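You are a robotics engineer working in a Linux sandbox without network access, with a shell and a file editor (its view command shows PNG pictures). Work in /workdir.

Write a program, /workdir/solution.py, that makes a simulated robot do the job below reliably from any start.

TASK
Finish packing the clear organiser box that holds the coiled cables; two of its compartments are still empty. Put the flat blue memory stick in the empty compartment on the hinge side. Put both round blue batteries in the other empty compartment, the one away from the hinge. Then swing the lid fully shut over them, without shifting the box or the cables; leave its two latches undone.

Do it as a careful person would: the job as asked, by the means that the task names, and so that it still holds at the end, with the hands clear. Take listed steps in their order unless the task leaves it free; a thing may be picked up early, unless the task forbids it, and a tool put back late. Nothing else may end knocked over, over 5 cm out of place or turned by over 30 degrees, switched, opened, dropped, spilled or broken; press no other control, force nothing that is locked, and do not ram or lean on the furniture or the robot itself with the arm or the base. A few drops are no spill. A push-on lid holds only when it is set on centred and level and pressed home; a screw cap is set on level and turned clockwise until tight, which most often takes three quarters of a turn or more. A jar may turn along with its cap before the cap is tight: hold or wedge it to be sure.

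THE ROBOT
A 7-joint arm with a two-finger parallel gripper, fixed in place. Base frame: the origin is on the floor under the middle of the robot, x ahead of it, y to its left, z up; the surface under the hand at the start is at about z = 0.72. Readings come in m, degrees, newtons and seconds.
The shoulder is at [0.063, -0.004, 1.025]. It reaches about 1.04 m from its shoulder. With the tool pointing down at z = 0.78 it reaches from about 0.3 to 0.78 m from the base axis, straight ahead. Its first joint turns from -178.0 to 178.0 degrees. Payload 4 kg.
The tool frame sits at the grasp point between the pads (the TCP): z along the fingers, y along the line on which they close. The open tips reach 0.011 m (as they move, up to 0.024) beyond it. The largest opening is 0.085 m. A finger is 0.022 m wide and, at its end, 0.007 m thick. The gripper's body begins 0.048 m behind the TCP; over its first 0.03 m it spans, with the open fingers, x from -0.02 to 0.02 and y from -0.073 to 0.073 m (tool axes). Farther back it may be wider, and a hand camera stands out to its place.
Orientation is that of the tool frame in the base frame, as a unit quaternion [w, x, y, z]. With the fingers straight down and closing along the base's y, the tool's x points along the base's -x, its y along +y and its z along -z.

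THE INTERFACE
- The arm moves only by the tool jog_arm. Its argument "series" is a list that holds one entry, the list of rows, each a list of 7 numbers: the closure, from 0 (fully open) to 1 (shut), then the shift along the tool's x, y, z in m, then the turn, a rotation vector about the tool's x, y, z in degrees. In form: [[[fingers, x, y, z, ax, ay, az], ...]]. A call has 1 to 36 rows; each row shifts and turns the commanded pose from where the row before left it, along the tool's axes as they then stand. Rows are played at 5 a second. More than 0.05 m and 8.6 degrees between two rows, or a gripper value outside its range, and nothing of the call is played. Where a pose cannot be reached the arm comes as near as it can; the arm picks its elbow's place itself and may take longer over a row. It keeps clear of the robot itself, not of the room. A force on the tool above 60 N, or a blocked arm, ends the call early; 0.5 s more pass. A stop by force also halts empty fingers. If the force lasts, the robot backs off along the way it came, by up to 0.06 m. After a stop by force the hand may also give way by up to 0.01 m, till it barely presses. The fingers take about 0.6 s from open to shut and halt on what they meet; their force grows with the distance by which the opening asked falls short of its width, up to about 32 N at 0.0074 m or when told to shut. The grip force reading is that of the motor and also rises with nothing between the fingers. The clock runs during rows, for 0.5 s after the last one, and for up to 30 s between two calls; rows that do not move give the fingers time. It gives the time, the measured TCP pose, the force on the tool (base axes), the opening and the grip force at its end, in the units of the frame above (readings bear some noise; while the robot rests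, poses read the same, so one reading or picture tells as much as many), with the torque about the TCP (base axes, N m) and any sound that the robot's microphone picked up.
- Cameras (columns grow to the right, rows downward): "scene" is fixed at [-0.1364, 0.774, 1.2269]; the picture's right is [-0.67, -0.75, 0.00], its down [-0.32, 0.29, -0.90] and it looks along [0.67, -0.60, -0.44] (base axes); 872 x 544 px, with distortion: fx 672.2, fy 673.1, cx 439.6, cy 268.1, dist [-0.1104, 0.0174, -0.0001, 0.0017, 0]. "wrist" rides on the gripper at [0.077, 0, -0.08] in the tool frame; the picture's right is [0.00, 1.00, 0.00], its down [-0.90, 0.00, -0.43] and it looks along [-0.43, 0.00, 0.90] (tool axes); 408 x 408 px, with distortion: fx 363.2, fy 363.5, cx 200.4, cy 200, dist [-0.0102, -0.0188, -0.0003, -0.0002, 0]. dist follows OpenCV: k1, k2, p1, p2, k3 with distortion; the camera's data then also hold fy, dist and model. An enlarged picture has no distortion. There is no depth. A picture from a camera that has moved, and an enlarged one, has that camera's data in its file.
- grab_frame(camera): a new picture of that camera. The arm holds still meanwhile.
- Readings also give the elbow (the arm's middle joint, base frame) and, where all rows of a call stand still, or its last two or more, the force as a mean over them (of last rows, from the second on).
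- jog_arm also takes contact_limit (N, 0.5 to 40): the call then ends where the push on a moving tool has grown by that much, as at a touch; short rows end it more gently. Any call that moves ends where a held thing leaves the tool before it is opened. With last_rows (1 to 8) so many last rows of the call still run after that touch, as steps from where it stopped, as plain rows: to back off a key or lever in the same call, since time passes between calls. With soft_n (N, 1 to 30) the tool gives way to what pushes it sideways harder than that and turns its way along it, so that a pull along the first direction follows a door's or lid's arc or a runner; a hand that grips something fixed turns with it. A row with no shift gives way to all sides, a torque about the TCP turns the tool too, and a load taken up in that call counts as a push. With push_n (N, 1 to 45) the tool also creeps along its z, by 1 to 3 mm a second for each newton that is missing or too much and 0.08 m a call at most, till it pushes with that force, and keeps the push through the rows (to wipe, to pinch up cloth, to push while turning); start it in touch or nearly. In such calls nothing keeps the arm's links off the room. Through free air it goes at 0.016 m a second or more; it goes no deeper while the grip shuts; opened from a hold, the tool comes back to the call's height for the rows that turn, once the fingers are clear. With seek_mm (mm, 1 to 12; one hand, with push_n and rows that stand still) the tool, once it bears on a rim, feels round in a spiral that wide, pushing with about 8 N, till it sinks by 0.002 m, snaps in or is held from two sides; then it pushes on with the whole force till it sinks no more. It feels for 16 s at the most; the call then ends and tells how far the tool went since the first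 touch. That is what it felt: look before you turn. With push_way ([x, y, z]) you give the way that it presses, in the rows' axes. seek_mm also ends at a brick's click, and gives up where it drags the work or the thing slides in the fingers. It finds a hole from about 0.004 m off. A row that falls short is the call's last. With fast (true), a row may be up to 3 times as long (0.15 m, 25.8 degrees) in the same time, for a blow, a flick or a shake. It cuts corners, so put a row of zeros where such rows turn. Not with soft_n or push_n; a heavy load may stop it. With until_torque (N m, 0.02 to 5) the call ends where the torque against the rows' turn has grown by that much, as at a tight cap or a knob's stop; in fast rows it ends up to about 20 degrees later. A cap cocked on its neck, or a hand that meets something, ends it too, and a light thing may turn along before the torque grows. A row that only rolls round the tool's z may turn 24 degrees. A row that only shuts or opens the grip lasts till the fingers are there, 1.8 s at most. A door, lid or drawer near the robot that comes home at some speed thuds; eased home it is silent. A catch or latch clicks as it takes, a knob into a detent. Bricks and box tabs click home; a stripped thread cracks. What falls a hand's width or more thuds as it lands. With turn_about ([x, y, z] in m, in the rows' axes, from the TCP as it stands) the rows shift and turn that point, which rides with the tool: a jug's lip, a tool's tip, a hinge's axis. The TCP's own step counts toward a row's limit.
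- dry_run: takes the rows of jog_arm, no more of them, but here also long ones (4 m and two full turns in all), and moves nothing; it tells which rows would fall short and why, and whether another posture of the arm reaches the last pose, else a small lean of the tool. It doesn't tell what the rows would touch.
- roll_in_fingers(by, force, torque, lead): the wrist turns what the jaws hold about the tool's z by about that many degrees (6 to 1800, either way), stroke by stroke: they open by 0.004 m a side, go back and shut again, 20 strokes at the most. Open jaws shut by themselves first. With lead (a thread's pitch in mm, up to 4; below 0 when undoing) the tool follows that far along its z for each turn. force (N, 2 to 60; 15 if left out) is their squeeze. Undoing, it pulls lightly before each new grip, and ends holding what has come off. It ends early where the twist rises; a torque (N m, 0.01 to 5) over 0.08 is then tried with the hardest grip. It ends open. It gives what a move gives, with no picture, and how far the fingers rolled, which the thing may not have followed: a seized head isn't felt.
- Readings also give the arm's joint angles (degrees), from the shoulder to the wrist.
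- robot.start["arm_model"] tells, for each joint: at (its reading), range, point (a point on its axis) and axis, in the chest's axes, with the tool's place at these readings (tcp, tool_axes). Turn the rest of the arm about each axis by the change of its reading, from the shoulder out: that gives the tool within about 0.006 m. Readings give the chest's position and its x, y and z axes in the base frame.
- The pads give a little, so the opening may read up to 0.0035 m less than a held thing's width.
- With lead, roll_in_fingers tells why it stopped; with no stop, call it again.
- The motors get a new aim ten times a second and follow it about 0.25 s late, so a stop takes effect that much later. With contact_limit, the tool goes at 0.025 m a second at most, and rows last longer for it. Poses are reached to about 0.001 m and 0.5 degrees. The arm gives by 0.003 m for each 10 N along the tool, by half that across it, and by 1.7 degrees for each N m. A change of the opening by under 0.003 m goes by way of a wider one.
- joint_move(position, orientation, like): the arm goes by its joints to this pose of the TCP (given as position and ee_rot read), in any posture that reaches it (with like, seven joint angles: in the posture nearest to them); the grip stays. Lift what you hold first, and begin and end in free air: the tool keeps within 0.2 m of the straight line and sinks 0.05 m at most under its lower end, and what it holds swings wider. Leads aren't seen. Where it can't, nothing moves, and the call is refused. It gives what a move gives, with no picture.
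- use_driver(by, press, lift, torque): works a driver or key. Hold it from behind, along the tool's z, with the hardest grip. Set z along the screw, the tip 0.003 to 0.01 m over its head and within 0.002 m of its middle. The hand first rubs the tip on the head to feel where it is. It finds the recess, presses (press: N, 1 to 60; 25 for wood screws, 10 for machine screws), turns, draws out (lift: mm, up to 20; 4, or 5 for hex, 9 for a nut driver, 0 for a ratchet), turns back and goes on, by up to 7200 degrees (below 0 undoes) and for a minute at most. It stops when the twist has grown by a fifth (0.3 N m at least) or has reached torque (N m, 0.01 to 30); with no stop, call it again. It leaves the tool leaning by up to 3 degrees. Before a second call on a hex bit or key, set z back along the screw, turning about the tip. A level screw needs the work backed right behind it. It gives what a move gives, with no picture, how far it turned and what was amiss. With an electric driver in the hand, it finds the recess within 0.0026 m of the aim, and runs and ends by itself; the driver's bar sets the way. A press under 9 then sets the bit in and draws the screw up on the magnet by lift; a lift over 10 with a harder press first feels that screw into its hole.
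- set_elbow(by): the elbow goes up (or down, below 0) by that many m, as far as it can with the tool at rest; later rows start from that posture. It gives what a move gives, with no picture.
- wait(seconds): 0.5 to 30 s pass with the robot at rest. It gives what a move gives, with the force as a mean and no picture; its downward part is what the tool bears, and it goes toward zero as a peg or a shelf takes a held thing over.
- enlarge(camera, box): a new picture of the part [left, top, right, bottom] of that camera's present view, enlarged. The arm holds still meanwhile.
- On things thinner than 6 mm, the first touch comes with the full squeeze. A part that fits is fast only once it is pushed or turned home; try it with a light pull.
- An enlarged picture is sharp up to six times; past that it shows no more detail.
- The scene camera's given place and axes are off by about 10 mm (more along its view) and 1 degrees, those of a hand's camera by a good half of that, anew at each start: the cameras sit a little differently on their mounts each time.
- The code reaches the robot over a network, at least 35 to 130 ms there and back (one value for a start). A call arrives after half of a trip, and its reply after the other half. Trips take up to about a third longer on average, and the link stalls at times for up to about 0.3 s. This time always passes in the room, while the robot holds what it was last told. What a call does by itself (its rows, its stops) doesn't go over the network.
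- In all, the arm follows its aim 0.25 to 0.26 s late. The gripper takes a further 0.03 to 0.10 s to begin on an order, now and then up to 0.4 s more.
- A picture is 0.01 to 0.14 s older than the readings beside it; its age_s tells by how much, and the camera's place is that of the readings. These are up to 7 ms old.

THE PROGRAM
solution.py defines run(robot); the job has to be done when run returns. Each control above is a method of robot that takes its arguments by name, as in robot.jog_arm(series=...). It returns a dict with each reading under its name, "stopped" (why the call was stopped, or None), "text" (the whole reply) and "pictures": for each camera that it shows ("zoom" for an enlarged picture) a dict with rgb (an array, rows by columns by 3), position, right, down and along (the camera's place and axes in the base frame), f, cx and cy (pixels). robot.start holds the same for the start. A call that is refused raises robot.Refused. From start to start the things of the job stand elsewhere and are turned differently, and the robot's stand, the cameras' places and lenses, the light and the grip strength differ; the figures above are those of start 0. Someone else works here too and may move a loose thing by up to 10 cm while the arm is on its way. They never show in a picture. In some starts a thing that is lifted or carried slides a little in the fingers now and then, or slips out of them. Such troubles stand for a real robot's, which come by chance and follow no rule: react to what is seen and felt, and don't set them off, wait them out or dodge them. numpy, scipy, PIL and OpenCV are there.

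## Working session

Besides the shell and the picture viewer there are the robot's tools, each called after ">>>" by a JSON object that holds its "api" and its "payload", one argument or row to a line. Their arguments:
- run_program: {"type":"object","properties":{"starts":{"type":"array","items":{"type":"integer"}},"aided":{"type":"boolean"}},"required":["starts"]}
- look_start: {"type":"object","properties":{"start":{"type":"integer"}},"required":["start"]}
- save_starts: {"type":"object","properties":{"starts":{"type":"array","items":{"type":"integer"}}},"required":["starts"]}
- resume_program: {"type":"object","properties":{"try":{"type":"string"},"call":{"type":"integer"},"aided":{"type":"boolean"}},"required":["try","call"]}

Start 0 reads:
clock: 0.0
position: [0.3645, 0.2806, 1.0309]
ee_rot: [0.0, 0.0, 1.0, 0.0]
wrist_force: [-0.2, -0.2, -0.5]
ft_torque: [0.0, 0.0, -0.01]
grip_width: 0.0851
grip_force: 0.0
joint angles: [36.8, 15.8, -7.5, 90.9, 2.1, 73.4, 135.3]
elbow: [0.1554, 0.0685, 1.429]
chest position: [-0.0001, -0.0, 1.0249]
chest axes: [[1.0, 0.0, 0.0], [0.0, 1.0, 0.0], [0.0, 0.0, 1.0]]
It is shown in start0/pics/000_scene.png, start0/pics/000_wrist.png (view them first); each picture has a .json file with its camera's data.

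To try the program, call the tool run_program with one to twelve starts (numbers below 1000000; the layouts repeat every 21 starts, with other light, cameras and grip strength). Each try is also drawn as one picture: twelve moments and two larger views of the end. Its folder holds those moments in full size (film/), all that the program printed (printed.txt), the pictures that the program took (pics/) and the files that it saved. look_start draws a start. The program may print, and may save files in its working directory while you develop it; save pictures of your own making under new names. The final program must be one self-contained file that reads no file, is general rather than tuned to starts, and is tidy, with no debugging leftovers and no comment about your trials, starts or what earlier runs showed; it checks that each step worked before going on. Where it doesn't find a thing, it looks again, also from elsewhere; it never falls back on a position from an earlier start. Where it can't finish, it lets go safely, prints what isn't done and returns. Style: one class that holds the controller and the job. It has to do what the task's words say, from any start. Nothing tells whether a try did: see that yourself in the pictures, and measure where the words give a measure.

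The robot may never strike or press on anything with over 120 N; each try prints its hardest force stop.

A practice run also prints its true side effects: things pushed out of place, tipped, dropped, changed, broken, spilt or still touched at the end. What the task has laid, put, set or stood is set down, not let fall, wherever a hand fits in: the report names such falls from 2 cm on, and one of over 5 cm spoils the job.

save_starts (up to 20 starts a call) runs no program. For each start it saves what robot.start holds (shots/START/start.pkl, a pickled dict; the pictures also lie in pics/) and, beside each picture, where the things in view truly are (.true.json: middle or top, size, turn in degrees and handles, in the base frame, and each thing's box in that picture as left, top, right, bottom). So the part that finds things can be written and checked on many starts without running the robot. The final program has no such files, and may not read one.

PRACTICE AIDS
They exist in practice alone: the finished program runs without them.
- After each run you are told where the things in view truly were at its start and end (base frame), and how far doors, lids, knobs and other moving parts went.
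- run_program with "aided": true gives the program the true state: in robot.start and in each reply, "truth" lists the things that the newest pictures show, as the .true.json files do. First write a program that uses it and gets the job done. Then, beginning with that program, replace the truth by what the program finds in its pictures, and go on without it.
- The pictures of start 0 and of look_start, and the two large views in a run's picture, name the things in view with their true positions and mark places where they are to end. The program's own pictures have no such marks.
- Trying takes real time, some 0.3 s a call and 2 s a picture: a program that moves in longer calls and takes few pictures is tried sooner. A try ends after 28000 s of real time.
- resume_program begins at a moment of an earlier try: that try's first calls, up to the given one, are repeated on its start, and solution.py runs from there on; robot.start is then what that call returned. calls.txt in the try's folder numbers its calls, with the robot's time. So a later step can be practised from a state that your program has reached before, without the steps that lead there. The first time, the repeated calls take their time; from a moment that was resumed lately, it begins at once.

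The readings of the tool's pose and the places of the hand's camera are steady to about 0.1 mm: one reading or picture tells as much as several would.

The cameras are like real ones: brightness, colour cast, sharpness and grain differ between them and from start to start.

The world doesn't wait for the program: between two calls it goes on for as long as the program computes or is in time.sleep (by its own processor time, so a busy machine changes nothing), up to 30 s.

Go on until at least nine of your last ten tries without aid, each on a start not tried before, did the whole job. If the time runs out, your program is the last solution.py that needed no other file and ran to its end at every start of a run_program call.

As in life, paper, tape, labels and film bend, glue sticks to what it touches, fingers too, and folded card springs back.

```bash
cd /workdir; ls -laR . | head -50; cat start0/pics/*.json; nproc; python3 -c "import cv2, numpy, scipy; print(cv2.__version__, numpy.__version__, scipy.__version__)"
```

```text
.:
total 16
drwxr-xr-x  4 agent agent 4096 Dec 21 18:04 .
drwxr-xr-x 22 root  root  4096 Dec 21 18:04 ..
drwxr-xr-x  2 agent agent 4096 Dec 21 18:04 pics
drwxr-xr-x  3 agent agent 4096 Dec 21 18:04 start0

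./pics:
total 8
drwxr-xr-x 2 agent agent 4096 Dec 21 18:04 .
drwxr-xr-x 4 agent agent 4096 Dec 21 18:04 ..

./start0:
total 12
drwxr-xr-x 3 agent agent 4096 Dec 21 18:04 .
drwxr-xr-x 4 agent agent 4096 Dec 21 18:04 ..
drwxr-xr-x 2 agent agent 4096 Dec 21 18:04 pics

./start0/pics:
total 716
drwxr-xr-x 2 agent agent   4096 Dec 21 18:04 .
drwxr-xr-x 3 agent agent   4096 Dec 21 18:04 ..
-rw-r--r-- 1 agent agent    277 Jan  1  1970 000_scene.json
-rw-r--r-- 1 agent agent 519766 Jan  1  1970 000_scene.png
-rw-r--r-- 1 agent agent    276 Jan  1  1970 000_wrist.json
-rw-r--r-- 1 agent agent 194073 Jan  1  1970 000_wrist.png
{"position": [-0.1364, 0.774, 1.2269], "right": [-0.6667, -0.7453, 0.0], "down": [-0.3245, 0.2903, -0.9002], "along": [0.671, -0.6002, -0.4354], "f": 672.2, "cx": 439.6, "cy": 268.1, "fy": 673.1, "dist": [-0.1104, 0.0174, -0.0001, 0.0017, 0], "model": "radial", "age_s": 0.086}{"position": [0.288, 0.2806, 1.1108], "right": [0.0013, 1.0, -0.0001], "down": [0.9021, -0.001, 0.4315], "along": [0.4315, -0.0006, -0.9021], "f": 363.2, "cx": 200.4, "cy": 200.0, "fy": 363.5, "dist": [-0.0102, -0.0188, -0.0003, -0.0002, 0], "model": "radial", "age_s": 0.017}2
4.12.0 2.3.5 1.16.1
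```

View /workdir/start0/pics/000_scene.png

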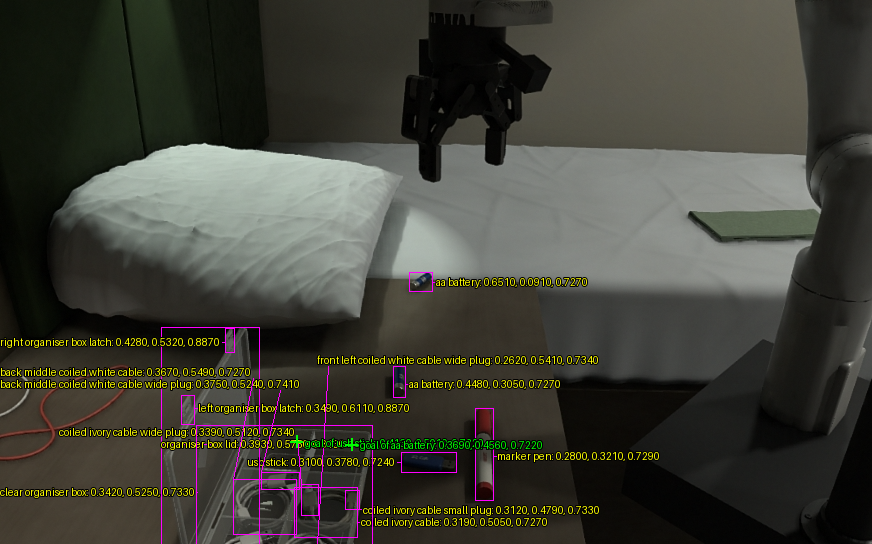

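View /workdir/start0/pics/000_wrist.png

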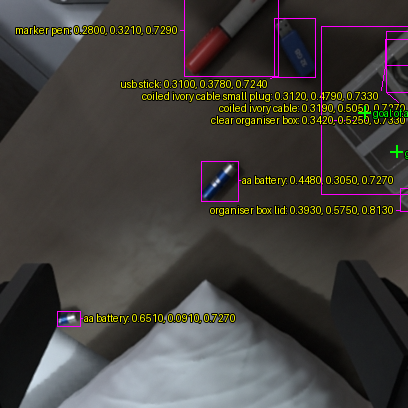

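>>> {"api": "save_starts", "payload": {
  "starts": [0,1,2,3,4,5,6,7,8,9,10,11,12,13,14,15,16,17,18,19]
}}

```text
shots/0: start.pkl, pics/000_scene.true.json, pics/000_wrist.true.json
shots/1: start.pkl, pics/000_scene.true.json, pics/000_wrist.true.json
shots/2: start.pkl, pics/000_scene.true.json, pics/000_wrist.true.json
shots/3: start.pkl, pics/000_scene.true.json, pics/000_wrist.true.json
shots/4: start.pkl, pics/000_scene.true.json, pics/000_wrist.true.json
shots/5: start.pkl, pics/000_scene.true.json, pics/000_wrist.true.json
shots/6: start.pkl, pics/000_scene.true.json, pics/000_wrist.true.json
shots/7: start.pkl, pics/000_scene.true.json, pics/000_wrist.true.json
shots/8: start.pkl, pics/000_scene.true.json, pics/000_wrist.true.json
shots/9: start.pkl, pics/000_scene.true.json, pics/000_wrist.true.json
shots/10: start.pkl, pics/000_scene.true.json, pics/000_wrist.true.json
shots/11: start.pkl, pics/000_scene.true.json, pics/000_wrist.true.json
shots/12: start.pkl, pics/000_scene.true.json, pics/000_wrist.true.json
shots/13: start.pkl, pics/000_scene.true.json, pics/000_wrist.true.json
shots/14: start.pkl, pics/000_scene.true.json, pics/000_wrist.true.json
shots/15: start.pkl, pics/000_scene.true.json, pics/000_wrist.true.json
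shots/16: start.pkl, pics/000_scene.true.json, pics/000_wrist.true.json
shots/17: start.pkl, pics/000_scene.true.json, pics/000_wrist.true.json
shots/18: start.pkl, pics/000_scene.true.json, pics/000_wrist.true.json
shots/19: start.pkl, pics/000_scene.true.json, pics/000_wrist.true.json
```

```bash
cd /workdir; ls shots/0 shots/0/pics; cat shots/0/pics/000_scene.true.json; echo; python3 -c "
import pickle
s=pickle.load(open('shots/0/start.pkl','rb'))
for k,v in s.items():
    if k=='pictures':
        for c,p in v.items(): print(c,{a:(b if a!='rgb' else b.shape) for a,b in p.items()})
    else: print(k,v)
"
```

```text
shots/0:
pics
start.pkl

shots/0/pics:
000_scene.json
000_scene.png
000_scene.true.json
000_wrist.json
000_wrist.png
000_wrist.true.json
{"time_s": 0.0, "things": [{"name": "usb stick", "centre": [0.31, 0.378, 0.724], "size": [0.058, 0.018, 0.009], "yaw": -145.0, "tilt": 0, "foot_top_z": [0.72, 0.729], "box": [401, 452, 456, 472]}, {"name": "organiser box back right compartment", "top": [0.413, 0.501, 0.722], "size": [0.063, 0.06], "yaw": -45.0}, {"name": "aa battery", "centre": [0.448, 0.305, 0.727], "size": [0.05, 0.014, 0.015], "yaw": -39.0, "tilt": 0, "foot_top_z": [0.72, 0.734], "box": [393, 366, 405, 397]}, {"name": "organiser box front right compartment", "top": [0.369, 0.456, 0.722], "size": [0.063, 0.06], "yaw": -45.0}, {"name": "aa battery", "centre": [0.651, 0.091, 0.727], "size": [0.05, 0.014, 0.015], "yaw": -74.0, "tilt": 0, "foot_top_z": [0.72, 0.734], "box": [409, 272, 432, 291]}, {"name": "organiser box lid", "centre": [0.393, 0.575, 0.813], "handles": [[0.39, 0.572, 0.877]], "moves": "turns", "axis": [-0.71, 0.71, 0.0], "pivot": [0.39, 0.573, 0.747], "now": 87.8, "shut_open": [0.0, 200.0], "box": [161, 327, 259, 558]}, {"name": "right organiser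 box latch", "centre": [0.428, 0.532, 0.887], "handles": [[0.429, 0.532, 0.894]], "moves": "turns", "axis": [-0.71, 0.71, 0.0], "pivot": [0.429, 0.532, 0.879], "now": 88.0, "shut_open": [0.0, 110.0], "box": [225, 328, 234, 352]}, {"name": "marker pen", "centre": [0.28, 0.321, 0.729], "size": [0.135, 0.02, 0.018], "yaw": -45.0, "tilt": 0, "foot_top_z": [0.72, 0.738], "box": [475, 408, 493, 500]}, {"name": "left organiser box latch", "centre": [0.349, 0.611, 0.887], "handles": [[0.35, 0.611, 0.894]], "moves": "turns", "axis": [-0.71, 0.71, 0.0], "pivot": [0.35, 0.611, 0.879], "now": 88.0, "shut_open": [0.0, 110.0], "box": [181, 395, 194, 424]}, {"name": "coiled ivory cable small plug", "centre": [0.312, 0.479, 0.733], "size": [0.011, 0.006, 0.028], "yaw": -136.0, "tilt": 84, "foot_top_z": [0.729, 0.738], "box": [345, 490, 359, 509]}, {"name": "coiled ivory cable wide plug", "centre": [0.339, 0.512, 0.734], "size": [0.015, 0.008, 0.038], "yaw": -115.0, "tilt": 89, "foot_top_z": [0.729, 0.739], "box": [301, 484, 318, 515]}, {"name": "back middle coiled white cable wide plug", "centre": [0.375, 0.524, 0.741], "size": [0.015, 0.008, 0.038], "yaw": 141.0, "tilt": 99, "foot_top_z": [0.734, 0.748], "box": [261, 472, 299, 489]}, {"name": "coiled ivory cable", "centre": [0.319, 0.505, 0.727], "corners": [[0.35, 0.503, 0.727], [0.321, 0.534, 0.731], [0.292, 0.505, 0.727], [0.321, 0.474, 0.728]], "top_z": 0.736, "box": [294, 487, 357, 537]}, {"name": "clear organiser box", "centre": [0.342, 0.525, 0.733], "size": [0.203, 0.132, 0.027], "yaw": -45.0, "tilt": 0, "foot_top_z": [0.72, 0.747], "box": [196, 425, 372, 560]}, {"name": "back middle coiled white cable", "centre": [0.367, 0.549, 0.727], "corners": [[0.398, 0.549, 0.735], [0.363, 0.578, 0.724], [0.336, 0.547, 0.724], [0.369, 0.52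, 0.731]], "top_z": 0.738, "box": [233, 479, 296, 534]}, {"name": "front left coiled white cable wide plug", "centre": [0.262, 0.541, 0.734], "size": [0.015, 0.008, 0.038], "yaw": 75.0, "tilt": 91, "foot_top_z": [0.73, 0.739], "box": [317, 544, 339, 560]}]}
stopped None
text clock: 0.0
position: [0.3645, 0.2806, 1.0309]
ee_rot: [0.0, 0.0, 1.0, 0.0]
wrist_force: [-0.2, -0.2, -0.5]
ft_torque: [0.0, 0.0, -0.01]
grip_width: 0.0851
grip_force: 0.0
joint angles: [36.8, 15.8, -7.5, 90.9, 2.1, 73.4, 135.3]
elbow: [0.1554, 0.0685, 1.429]
chest position: [-0.0001, -0.0, 1.0249]
chest axes: [[1.0, 0.0, 0.0], [0.0, 1.0, 0.0], [0.0, 0.0, 1.0]]
clock 0.0
position [0.3645, 0.2806, 1.0309]
ee_rot [0.0, 0.0, 1.0, 0.0]
wrist_force [-0.2, -0.2, -0.5]
ft_torque [0.0, 0.0, -0.01]
grip_width 0.0851
grip_force 0.0
joint angles [36.8, 15.8, -7.5, 90.9, 2.1, 73.4, 135.3]
elbow [0.1554, 0.0685, 1.429]
chest position [-0.0001, -0.0, 1.0249]
chest axes [[1.0, 0.0, 0.0], [0.0, 1.0, 0.0], [0.0, 0.0, 1.0]]
scene {'position': array([-0.1364,  0.774 ,  1.2269]), 'right': array([-0.6667, -0.7453,  0.    ]), 'down': array([-0.3245,  0.2903, -0.9002]), 'along': array([ 0.671 , -0.6002, -0.4354]), 'f': 672.2, 'cx': 439.6, 'cy': 268.1, 'fy': 673.1, 'dist': array([-1.104e-01,  1.740e-02, -1.000e-04,  1.700e-03,  0.000e+00]), 'model': 'radial', 'age_s': 0.086, 'rgb': (544, 872, 3)}
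wrist {'position': array([0.288 , 0.2806, 1.1108]), 'right': array([ 1.3e-03,  1.0e+00, -1.0e-04]), 'down': array([ 0.9021, -0.001 ,  0.4315]), 'along': array([ 4.315e-01, -6.000e-04, -9.021e-01]), 'f': 363.2, 'cx': 200.4, 'cy': 200.0, 'fy': 363.5, 'dist': array([-0.0102, -0.0188, -0.0003, -0.0002,  0.    ]), 'model': 'radial', 'age_s': 0.017, 'rgb': (408, 408, 3)}
arm_model {'at': [36.8, 15.84, -7.51, 90.88, 2.13, 73.41, 135.35], 'range': [[-175.0, 175.0], [-126.0, 126.0], [-175.0, 175.0], [2.0, 145.0], [-175.0, 175.0], [-117.0, 117.0], [-175.0, 175.0]], 'point': [[0.06, 0.0, -0.1284], [0.0632, -0.0043, 0.0], [0.113, 0.025, 0.2024], [0.1546, 0.064, 0.405], [0.2923, 0.2089, 0.3458], [0.3644, 0.2804, 0.3155], [0.3643, 0.2805, 0.1481]], 'axis': [[0.0, 0.0, 1.0], [-0.599, 0.8007, 0.0], [-0.2186, -0.1635, -0.962], [-0.6946, 0.7185, 0.0357], [-0.682, -0.6734, 0.2853], [-0.7026, 0.7116, 0.0], [-0.0002, -0.0002, 1.0]], 'slides': [False, False, False, False, False, False, False], 'tcp': [0.3643, 0.2806, 0.006], 'tool_axes': [[-1.0, 0.0003, -0.0002], [0.0003, 1.0, 0.0002], [0.0002, 0.0002, -1.0]]}
```

```bash
cd /workdir; python3 -c "
import pickle,json,numpy as np,cv2
ims=[];ws=[]
for i in range(20):
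    s=pickle.load(open(f'shots/{i}/start.pkl','rb'))
    t={}
    th=json.load(open(f'shots/{i}/pics/000_scene.true.json'))['things']
    tw=json.load(open(f'shots/{i}/pics/000_wrist.true.json'))['things']
    print('==',i,s['position'],s['ee_rot'],s['chest position'],s['pictures']['scene']['position'], s['pictures']['scene']['along'])
    seen=set()
    for src,L in (('s',th),('w',tw)):
      for x in L:
        key=(x['name'],tuple(x.get('centre',x.get('top'))))
        if key in seen: continue
        seen.add(key)
        if 'cable' in x['name'] or 'latch' in x['name']: continue
        print('   ',src,x['name'],x.get('centre',x.get('top')),x.get('size'),x.get('yaw'),x.get('now',''),x.get('pivot',''))
    a=s['pictures']['scene']['rgb'].copy(); cv2.putText(a,str(i),(10,40),0,1.2,(255,255,0),2); ims.append(a)
    a=s['pictures']['wrist']['rgb'].copy(); cv2.putText(a,str(i),(10,40),0,1.2,(255,255,0),2); ws.append(a)
import os; os.makedirs('v',exist_ok=True)
for k in range(5):
    m=np.vstack([np.hstack(ims[4*k:4*k+2]),np.hstack(ims[4*k+2:4*k+4])])
    cv2.imwrite(f'v/s{k}.png',m[...,::-1])
m=np.vstack([np.hstack(ws[5*k:5*k+5]) for k in range(4)])
cv2.imwrite('v/w.png',m[...,::-1])
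"
```

```text
== 0 [0.3645, 0.2806, 1.0309] [0.0, 0.0, 1.0, 0.0] [-0.0001, -0.0, 1.0249] [-0.1364  0.774   1.2269] [ 0.671  -0.6002 -0.4354]
    s usb stick [0.31, 0.378, 0.724] [0.058, 0.018, 0.009] -145.0  
    s organiser box back right compartment [0.413, 0.501, 0.722] [0.063, 0.06] -45.0  
    s aa battery [0.448, 0.305, 0.727] [0.05, 0.014, 0.015] -39.0  
    s organiser box front right compartment [0.369, 0.456, 0.722] [0.063, 0.06] -45.0  
    s aa battery [0.651, 0.091, 0.727] [0.05, 0.014, 0.015] -74.0  
    s organiser box lid [0.393, 0.575, 0.813] None None 87.8 [0.39, 0.573, 0.747]
    s marker pen [0.28, 0.321, 0.729] [0.135, 0.02, 0.018] -45.0  
    s clear organiser box [0.342, 0.525, 0.733] [0.203, 0.132, 0.027] -45.0  
== 1 [0.2842, 0.2466, 1.1264] [0.0, 0.0, 1.0, 0.0] [-0.0001, 0.0001, 1.025] [-0.4232  0.4887  1.1979] [ 0.9182 -0.1434 -0.3692]
    s usb stick [0.607, 0.372, 0.724] [0.058, 0.018, 0.009] -152.0  
    s organiser box back right compartment [0.228, 0.547, 0.722] [0.063, 0.06] 0.0  
    s aa battery [0.366, 0.404, 0.727] [0.05, 0.014, 0.015] -161.0  
    s organiser box front right compartment [0.228, 0.484, 0.722] [0.063, 0.06] 0.0  
    s aa battery [0.512, 0.429, 0.727] [0.05, 0.014, 0.015] 33.0  
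    s organiser box lid [0.161, 0.585, 0.813] None None 87.8 [0.161, 0.581, 0.747]
    s marker pen [0.261, 0.325, 0.729] [0.135, 0.02, 0.018] 0.0  
== 2 [0.4536, 0.0755, 1.0834] [0.0, 0.0, 1.0, 0.0] [0.0001, 0.0001, 1.0249] [-0.0475  0.7084  1.18  ] [ 0.6859 -0.6392 -0.3478]
    s usb stick [0.597, 0.071, 0.724] [0.058, 0.018, 0.009] 1.0  
    s organiser box back right compartment [0.547, 0.335, 0.722] [0.063, 0.06] -90.0  
    s aa battery [0.662, 0.138, 0.727] [0.05, 0.014, 0.015] -87.0  
    s organiser box front right compartment [0.484, 0.335, 0.722] [0.063, 0.06] -90.0  
    s aa battery [0.425, 0.22, 0.727] [0.05, 0.014, 0.015] 26.0  
    s organiser box lid [0.585, 0.402, 0.813] None None 87.7 [0.581, 0.402, 0.747]
    s marker pen [0.325, 0.302, 0.729] [0.135, 0.02, 0.018] -90.0  
== 3 [0.4717, 0.27, 1.0464] [0.0, 0.0, 1.0, 0.0] [-0.0001, 0.0, 1.0248] [ 0.6411 -0.3401  1.1609] [-0.4448  0.8389 -0.3136]
    s usb stick [0.567, 0.332, 0.724] [0.058, 0.018, 0.009] 74.0  
    s organiser box back right compartment [0.267, 0.459, 0.722] [0.063, 0.06] 0.0  
    s aa battery [0.32, 0.309, 0.727] [0.05, 0.014, 0.015] -24.0  
    s organiser box front right compartment [0.267, 0.396, 0.722] [0.063, 0.06] 0.0  
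    s aa battery [0.501, 0.534, 0.727] [0.05, 0.014, 0.015] 43.0  
    s organiser box lid [0.2, 0.497, 0.813] None None 87.7 [0.2, 0.493, 0.747]
    s marker pen [0.3, 0.237, 0.729] [0.135, 0.02, 0.018] 0.0  
    s clear organiser box [0.2, 0.425, 0.733] [0.203, 0.132, 0.027] 0.0  
== 4 [0.4613, 0.287, 1.0594] [0.0, 0.0, 1.0, 0.0] [-0.0002, -0.0001, 1.0248] [-0.4698  0.1796  1.231 ] [ 0.8387  0.349  -0.4181]
    s usb stick [0.224, 0.463, 0.724] [0.058, 0.018, 0.009] 138.0  
    s organiser box back right compartment [0.084, 0.546, 0.722] [0.063, 0.06] 0.0  
    s aa battery [0.236, 0.634, 0.727] [0.05, 0.014, 0.015] -84.0  
    s organiser box front right compartment [0.084, 0.483, 0.722] [0.063, 0.06] 0.0  
    s aa battery [0.489, 0.37, 0.727] [0.05, 0.014, 0.015] 160.0  
    s organiser box lid [0.017, 0.585, 0.813] None None 87.9 [0.017, 0.581, 0.747]
== 5 [0.2943, 0.3533, 1.0881] [0.0, 0.0, 1.0, 0.0] [-0.0001, -0.0, 1.025] [0.9582 0.7288 1.0799] [-0.8922 -0.3833 -0.239 ]
    s usb stick [0.417, 0.361, 0.724] [0.058, 0.018, 0.009] -131.0  
    s organiser box back right compartment [0.123, 0.596, 0.722] [0.063, 0.06] 0.0  
    s aa battery [0.122, 0.683, 0.727] [0.05, 0.014, 0.015] -84.0  
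    s organiser box front right compartment [0.123, 0.533, 0.722] [0.063, 0.06] 0.0  
    s aa battery [0.49, 0.352, 0.727] [0.05, 0.014, 0.015] -76.0  
    s organiser box lid [0.056, 0.635, 0.813] None None 87.9 [0.056, 0.631, 0.747]
    s marker pen [0.156, 0.375, 0.729] [0.135, 0.02, 0.018] 0.0  
== 6 [0.3521, 0.3078, 1.0233] [0.0, 0.0, 1.0, 0.0] [0.0001, 0.0, 1.0247] [-0.4192  0.4277  1.1698] [ 0.9447 -0.0734 -0.3197]
    s usb stick [0.639, 0.359, 0.724] [0.058, 0.018, 0.009] -139.0  
    s organiser box back right compartment [0.267, 0.527, 0.722] [0.063, 0.06] 0.0  
    s aa battery [0.353, 0.378, 0.727] [0.05, 0.014, 0.015] -129.0  
    s organiser box front right compartment [0.267, 0.464, 0.722] [0.063, 0.06] 0.0  
    s aa battery [0.585, 0.561, 0.727] [0.05, 0.014, 0.015] -118.0  
    s organiser box lid [0.2, 0.565, 0.813] None None 87.7 [0.2, 0.561, 0.747]
    s marker pen [0.3, 0.305, 0.729] [0.135, 0.02, 0.018] 0.0  
    s clear organiser box [0.2, 0.493, 0.733] [0.203, 0.132, 0.027] 0.0  
== 7 [0.3262, 0.3239, 1.0798] [0.0, 0.0, 1.0, 0.0] [-0.0001, 0.0001, 1.0248] [-0.4032  0.2556  1.1735] [ 0.8886  0.322  -0.3267]
    s usb stick [0.49, 0.55, 0.724] [0.058, 0.018, 0.009] 3.0  
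    s organiser box back right compartment [0.217, 0.598, 0.722] [0.063, 0.06] 0.0  
    s aa battery [0.356, 0.531, 0.727] [0.05, 0.014, 0.015] -27.0  
    s organiser box front right compartment [0.217, 0.536, 0.722] [0.063, 0.06] 0.0  
    s aa battery [0.586, 0.468, 0.727] [0.05, 0.014, 0.015] 51.0  
    s organiser box lid [0.15, 0.637, 0.813] None None 87.9 [0.15, 0.633, 0.747]
    s marker pen [0.25, 0.377, 0.729] [0.135, 0.02, 0.018] 0.0  
== 8 [0.433, 0.1717, 1.0374] [0.0, 0.0, 1.0, 0.0] [-0.0002, 0.0, 1.0247] [1.1593 0.0403 1.1573] [-0.842   0.4406 -0.3112]
    s usb stick [0.285, 0.392, 0.724] [0.058, 0.018, 0.009] 79.0  
    s organiser box back right compartment [0.267, 0.56, 0.722] [0.063, 0.06] 0.0  
    s aa battery [0.386, 0.438, 0.727] [0.05, 0.014, 0.015] 163.0  
    s organiser box front right compartment [0.267, 0.497, 0.722] [0.063, 0.06] 0.0  
    s aa battery [0.725, 0.515, 0.727] [0.05, 0.014, 0.015] -147.0  
    s organiser box lid [0.2, 0.598, 0.813] None None 87.6 [0.2, 0.594, 0.747]
    s marker pen [0.3, 0.338, 0.729] [0.135, 0.02, 0.018] 0.0  
== 9 [0.4234, 0.1793, 1.1188] [0.0, 0.0, 1.0, 0.0] [0.0, 0.0003, 1.0249] [-0.3579  0.3159  1.1466] [ 0.9561  0.1015 -0.2749]
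    s usb stick [0.626, 0.295, 0.724] [0.058, 0.018, 0.009] 176.0  
    s organiser box back right compartment [0.359, 0.596, 0.722] [0.063, 0.06] 0.0  
    s aa battery [0.344, 0.441, 0.727] [0.05, 0.014, 0.015] -113.0  
    s organiser box front right compartment [0.359, 0.534, 0.722] [0.063, 0.06] 0.0  
    s aa battery [0.539, 0.445, 0.727] [0.05, 0.014, 0.015] 3.0  
    s organiser box lid [0.292, 0.635, 0.813] None None 88.0 [0.292, 0.631, 0.747]
    s marker pen [0.392, 0.375, 0.729] [0.135, 0.02, 0.018] 0.0  
== 10 [0.4306, 0.3103, 1.0614] [0.0, 0.0, 1.0, 0.0] [0.0001, 0.0002, 1.0247] [ 0.8655 -0.1946  1.0523] [-0.7266  0.6599 -0.1913]
    s usb stick [0.329, 0.29, 0.724] [0.058, 0.018, 0.009] -177.0  
    s organiser box back right compartment [0.351, 0.546, 0.722] [0.063, 0.06] 0.0  
    s aa battery [0.432, 0.586, 0.727] [0.05, 0.014, 0.015] 61.0  
    s organiser box front right compartment [0.351, 0.483, 0.722] [0.063, 0.06] 0.0  
    s aa battery [0.431, 0.45, 0.727] [0.05, 0.014, 0.015] -85.0  
    s organiser box lid [0.284, 0.585, 0.813] None None 87.8 [0.284, 0.581, 0.747]
    s marker pen [0.384, 0.325, 0.729] [0.135, 0.02, 0.018] 0.0  
    s clear organiser box [0.284, 0.513, 0.733] [0.203, 0.132, 0.027] 0.0  
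== 11 [-0.0257, 0.3755, 1.117] [0.0, 0.0, 1.0, 0.0] [0.0001, -0.0001, 1.0247] [ 0.6969 -0.2636  1.2315] [-0.4752  0.8057 -0.3536]
    s usb stick [0.271, 0.35, 0.724] [0.058, 0.018, 0.009] 105.0  
    s organiser box back right compartment [0.267, 0.641, 0.722] [0.063, 0.06] 0.0  
    s aa battery [0.465, 0.474, 0.727] [0.05, 0.014, 0.015] 2.0  
    s organiser box front right compartment [0.267, 0.578, 0.722] [0.063, 0.06] 0.0  
    s aa battery [0.609, 0.489, 0.727] [0.05, 0.014, 0.015] -17.0  
    s organiser box lid [0.2, 0.68, 0.813] None None 87.7 [0.2, 0.676, 0.747]
== 12 [0.3116, 0.3039, 1.1222] [0.0, 0.0, 1.0, 0.0] [-0.0, -0.0001, 1.0249] [1.0042 0.2999 1.2227] [-0.8922  0.0688 -0.4464]
    s usb stick [0.537, 0.371, 0.724] [0.058, 0.018, 0.009] 47.0  
    s organiser box back right compartment [0.212, 0.546, 0.722] [0.063, 0.06] 0.0  
    s aa battery [0.266, 0.616, 0.727] [0.05, 0.014, 0.015] -152.0  
    s organiser box front right compartment [0.212, 0.484, 0.722] [0.063, 0.06] 0.0  
    s aa battery [0.315, 0.485, 0.727] [0.05, 0.014, 0.015] -141.0  
    s organiser box lid [0.145, 0.585, 0.813] None None 87.9 [0.145, 0.581, 0.747]
    s marker pen [0.245, 0.325, 0.729] [0.135, 0.02, 0.018] 0.0  
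== 13 [-0.0155, 0.3759, 1.0635] [0.0, 0.0, 1.0, 0.0] [-0.0001, -0.0, 1.0247] [1.0331 0.8621 1.0741] [-0.8083 -0.5285 -0.2595]
    s usb stick [0.643, 0.462, 0.724] [0.058, 0.018, 0.009] -76.0  
    s organiser box back right compartment [0.378, 0.597, 0.722] [0.063, 0.06] 0.0  
    s aa battery [0.594, 0.331, 0.727] [0.05, 0.014, 0.015] 39.0  
    s organiser box front right compartment [0.378, 0.534, 0.722] [0.063, 0.06] 0.0  
    s aa battery [0.609, 0.581, 0.727] [0.05, 0.014, 0.015] -146.0  
    s organiser box lid [0.311, 0.635, 0.813] None None 87.7 [0.311, 0.631, 0.747]
== 14 [0.041, 0.4179, 1.1083] [0.0, 0.0, 1.0, 0.001] [0.0001, 0.0001, 1.0248] [0.8669 0.0601 1.0441] [-0.805   0.5575 -0.203 ]
    s usb stick [0.367, 0.674, 0.724] [0.058, 0.018, 0.009] 83.0  
    s organiser box back right compartment [0.217, 0.608, 0.722] [0.063, 0.06] 0.0  
    s aa battery [0.458, 0.613, 0.727] [0.05, 0.014, 0.015] -96.0  
    s organiser box front right compartment [0.217, 0.546, 0.722] [0.063, 0.06] 0.0  
    s aa battery [0.474, 0.481, 0.727] [0.05, 0.014, 0.015] -151.0  
    s organiser box lid [0.15, 0.647, 0.813] None None 88.0 [0.15, 0.643, 0.747]
    s clear organiser box [0.15, 0.575, 0.733] [0.203, 0.132, 0.027] 0.0  
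== 15 [0.3962, 0.2452, 1.1265] [0.0, 0.0, 1.0, 0.0] [0.0, 0.0, 1.0247] [-0.8603  0.4581  1.3446] [ 0.9295 -0.0377 -0.3668]
    s usb stick [0.326, 0.387, 0.724] [0.058, 0.018, 0.009] 148.0  
    s organiser box back right compartment [0.125, 0.596, 0.722] [0.063, 0.06] 0.0  
    s aa battery [0.214, 0.429, 0.727] [0.05, 0.014, 0.015] 142.0  
    s organiser box front right compartment [0.125, 0.534, 0.722] [0.063, 0.06] 0.0  
    s aa battery [0.356, 0.319, 0.727] [0.05, 0.014, 0.015] 92.0  
    s organiser box lid [0.058, 0.635, 0.813] None None 87.6 [0.058, 0.631, 0.747]
== 16 [0.4192, 0.2724, 1.0912] [0.0, 0.0, 1.0, 0.0] [0.0001, 0.0, 1.0248] [1.0485 0.373  1.1552] [-0.9321 -0.0576 -0.3575]
    s usb stick [0.53, 0.32, 0.724] [0.058, 0.018, 0.009] -171.0  
    s organiser box back right compartment [0.145, 0.597, 0.722] [0.063, 0.06] 0.0  
    s aa battery [0.337, 0.5, 0.727] [0.05, 0.014, 0.015] -52.0  
    s organiser box front right compartment [0.145, 0.534, 0.722] [0.063, 0.06] 0.0  
    s aa battery [0.536, 0.465, 0.727] [0.05, 0.014, 0.015] -158.0  
    s organiser box lid [0.078, 0.635, 0.813] None None 87.7 [0.078, 0.631, 0.747]
    s marker pen [0.178, 0.375, 0.729] [0.135, 0.02, 0.018] 0.0  
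== 17 [-0.0218, 0.3756, 1.0836] [0.0, 0.0, 1.0, 0.0] [-0.0001, -0.0, 1.0249] [0.9651 0.3992 1.1313] [-0.9472 -0.0437 -0.3176]
    s usb stick [0.429, 0.369, 0.724] [0.058, 0.018, 0.009] 73.0  
    s organiser box back right compartment [0.195, 0.597, 0.722] [0.063, 0.06] 0.0  
    s aa battery [0.28, 0.527, 0.727] [0.05, 0.014, 0.015] 136.0  
    s organiser box front right compartment [0.195, 0.534, 0.722] [0.063, 0.06] 0.0  
    s aa battery [0.401, 0.564, 0.727] [0.05, 0.014, 0.015] -92.0  
    s organiser box lid [0.128, 0.635, 0.813] None None 87.7 [0.128, 0.631, 0.747]
== 18 [0.0233, 0.3756, 1.0826] [0.0, 0.0, 1.0, 0.0] [-0.0001, -0.0, 1.0247] [-0.406   0.3585  1.2251] [ 0.9117  0.1276 -0.3906]
    s usb stick [0.405, 0.453, 0.724] [0.058, 0.018, 0.009] 114.0  
    s organiser box back right compartment [0.25, 0.597, 0.722] [0.063, 0.06] 0.0  
    s aa battery [0.394, 0.646, 0.727] [0.05, 0.014, 0.015] 160.0  
    s organiser box front right compartment [0.25, 0.534, 0.722] [0.063, 0.06] 0.0  
    s aa battery [0.677, 0.426, 0.727] [0.05, 0.014, 0.015] 142.0  
    s organiser box lid [0.183, 0.635, 0.813] None None 88.1 [0.183, 0.631, 0.747]
== 19 [0.1673, 0.4325, 1.0538] [0.0, 0.0, 1.0, 0.0] [0.0001, -0.0001, 1.0248] [ 0.5706 -0.2871  1.1461] [-0.4338  0.8411 -0.323 ]
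    s usb stick [0.482, 0.394, 0.724] [0.058, 0.018, 0.009] 104.0  
    s organiser box back right compartment [0.127, 0.596, 0.722] [0.063, 0.06] 0.0  
    s aa battery [0.413, 0.59, 0.727] [0.05, 0.014, 0.015] 148.0  
    s organiser box front right compartment [0.127, 0.533, 0.722] [0.063, 0.06] 0.0  
    s aa battery [0.219, 0.47, 0.727] [0.05, 0.014, 0.015] 179.0  
    s organiser box lid [0.06, 0.635, 0.813] None None 87.8 [0.06, 0.631, 0.747]
    s marker pen [0.16, 0.375, 0.729] [0.135, 0.02, 0.018] 0.0  
    s clear organiser box [0.06, 0.563, 0.733] [0.203, 0.132, 0.027] 0.0  
```

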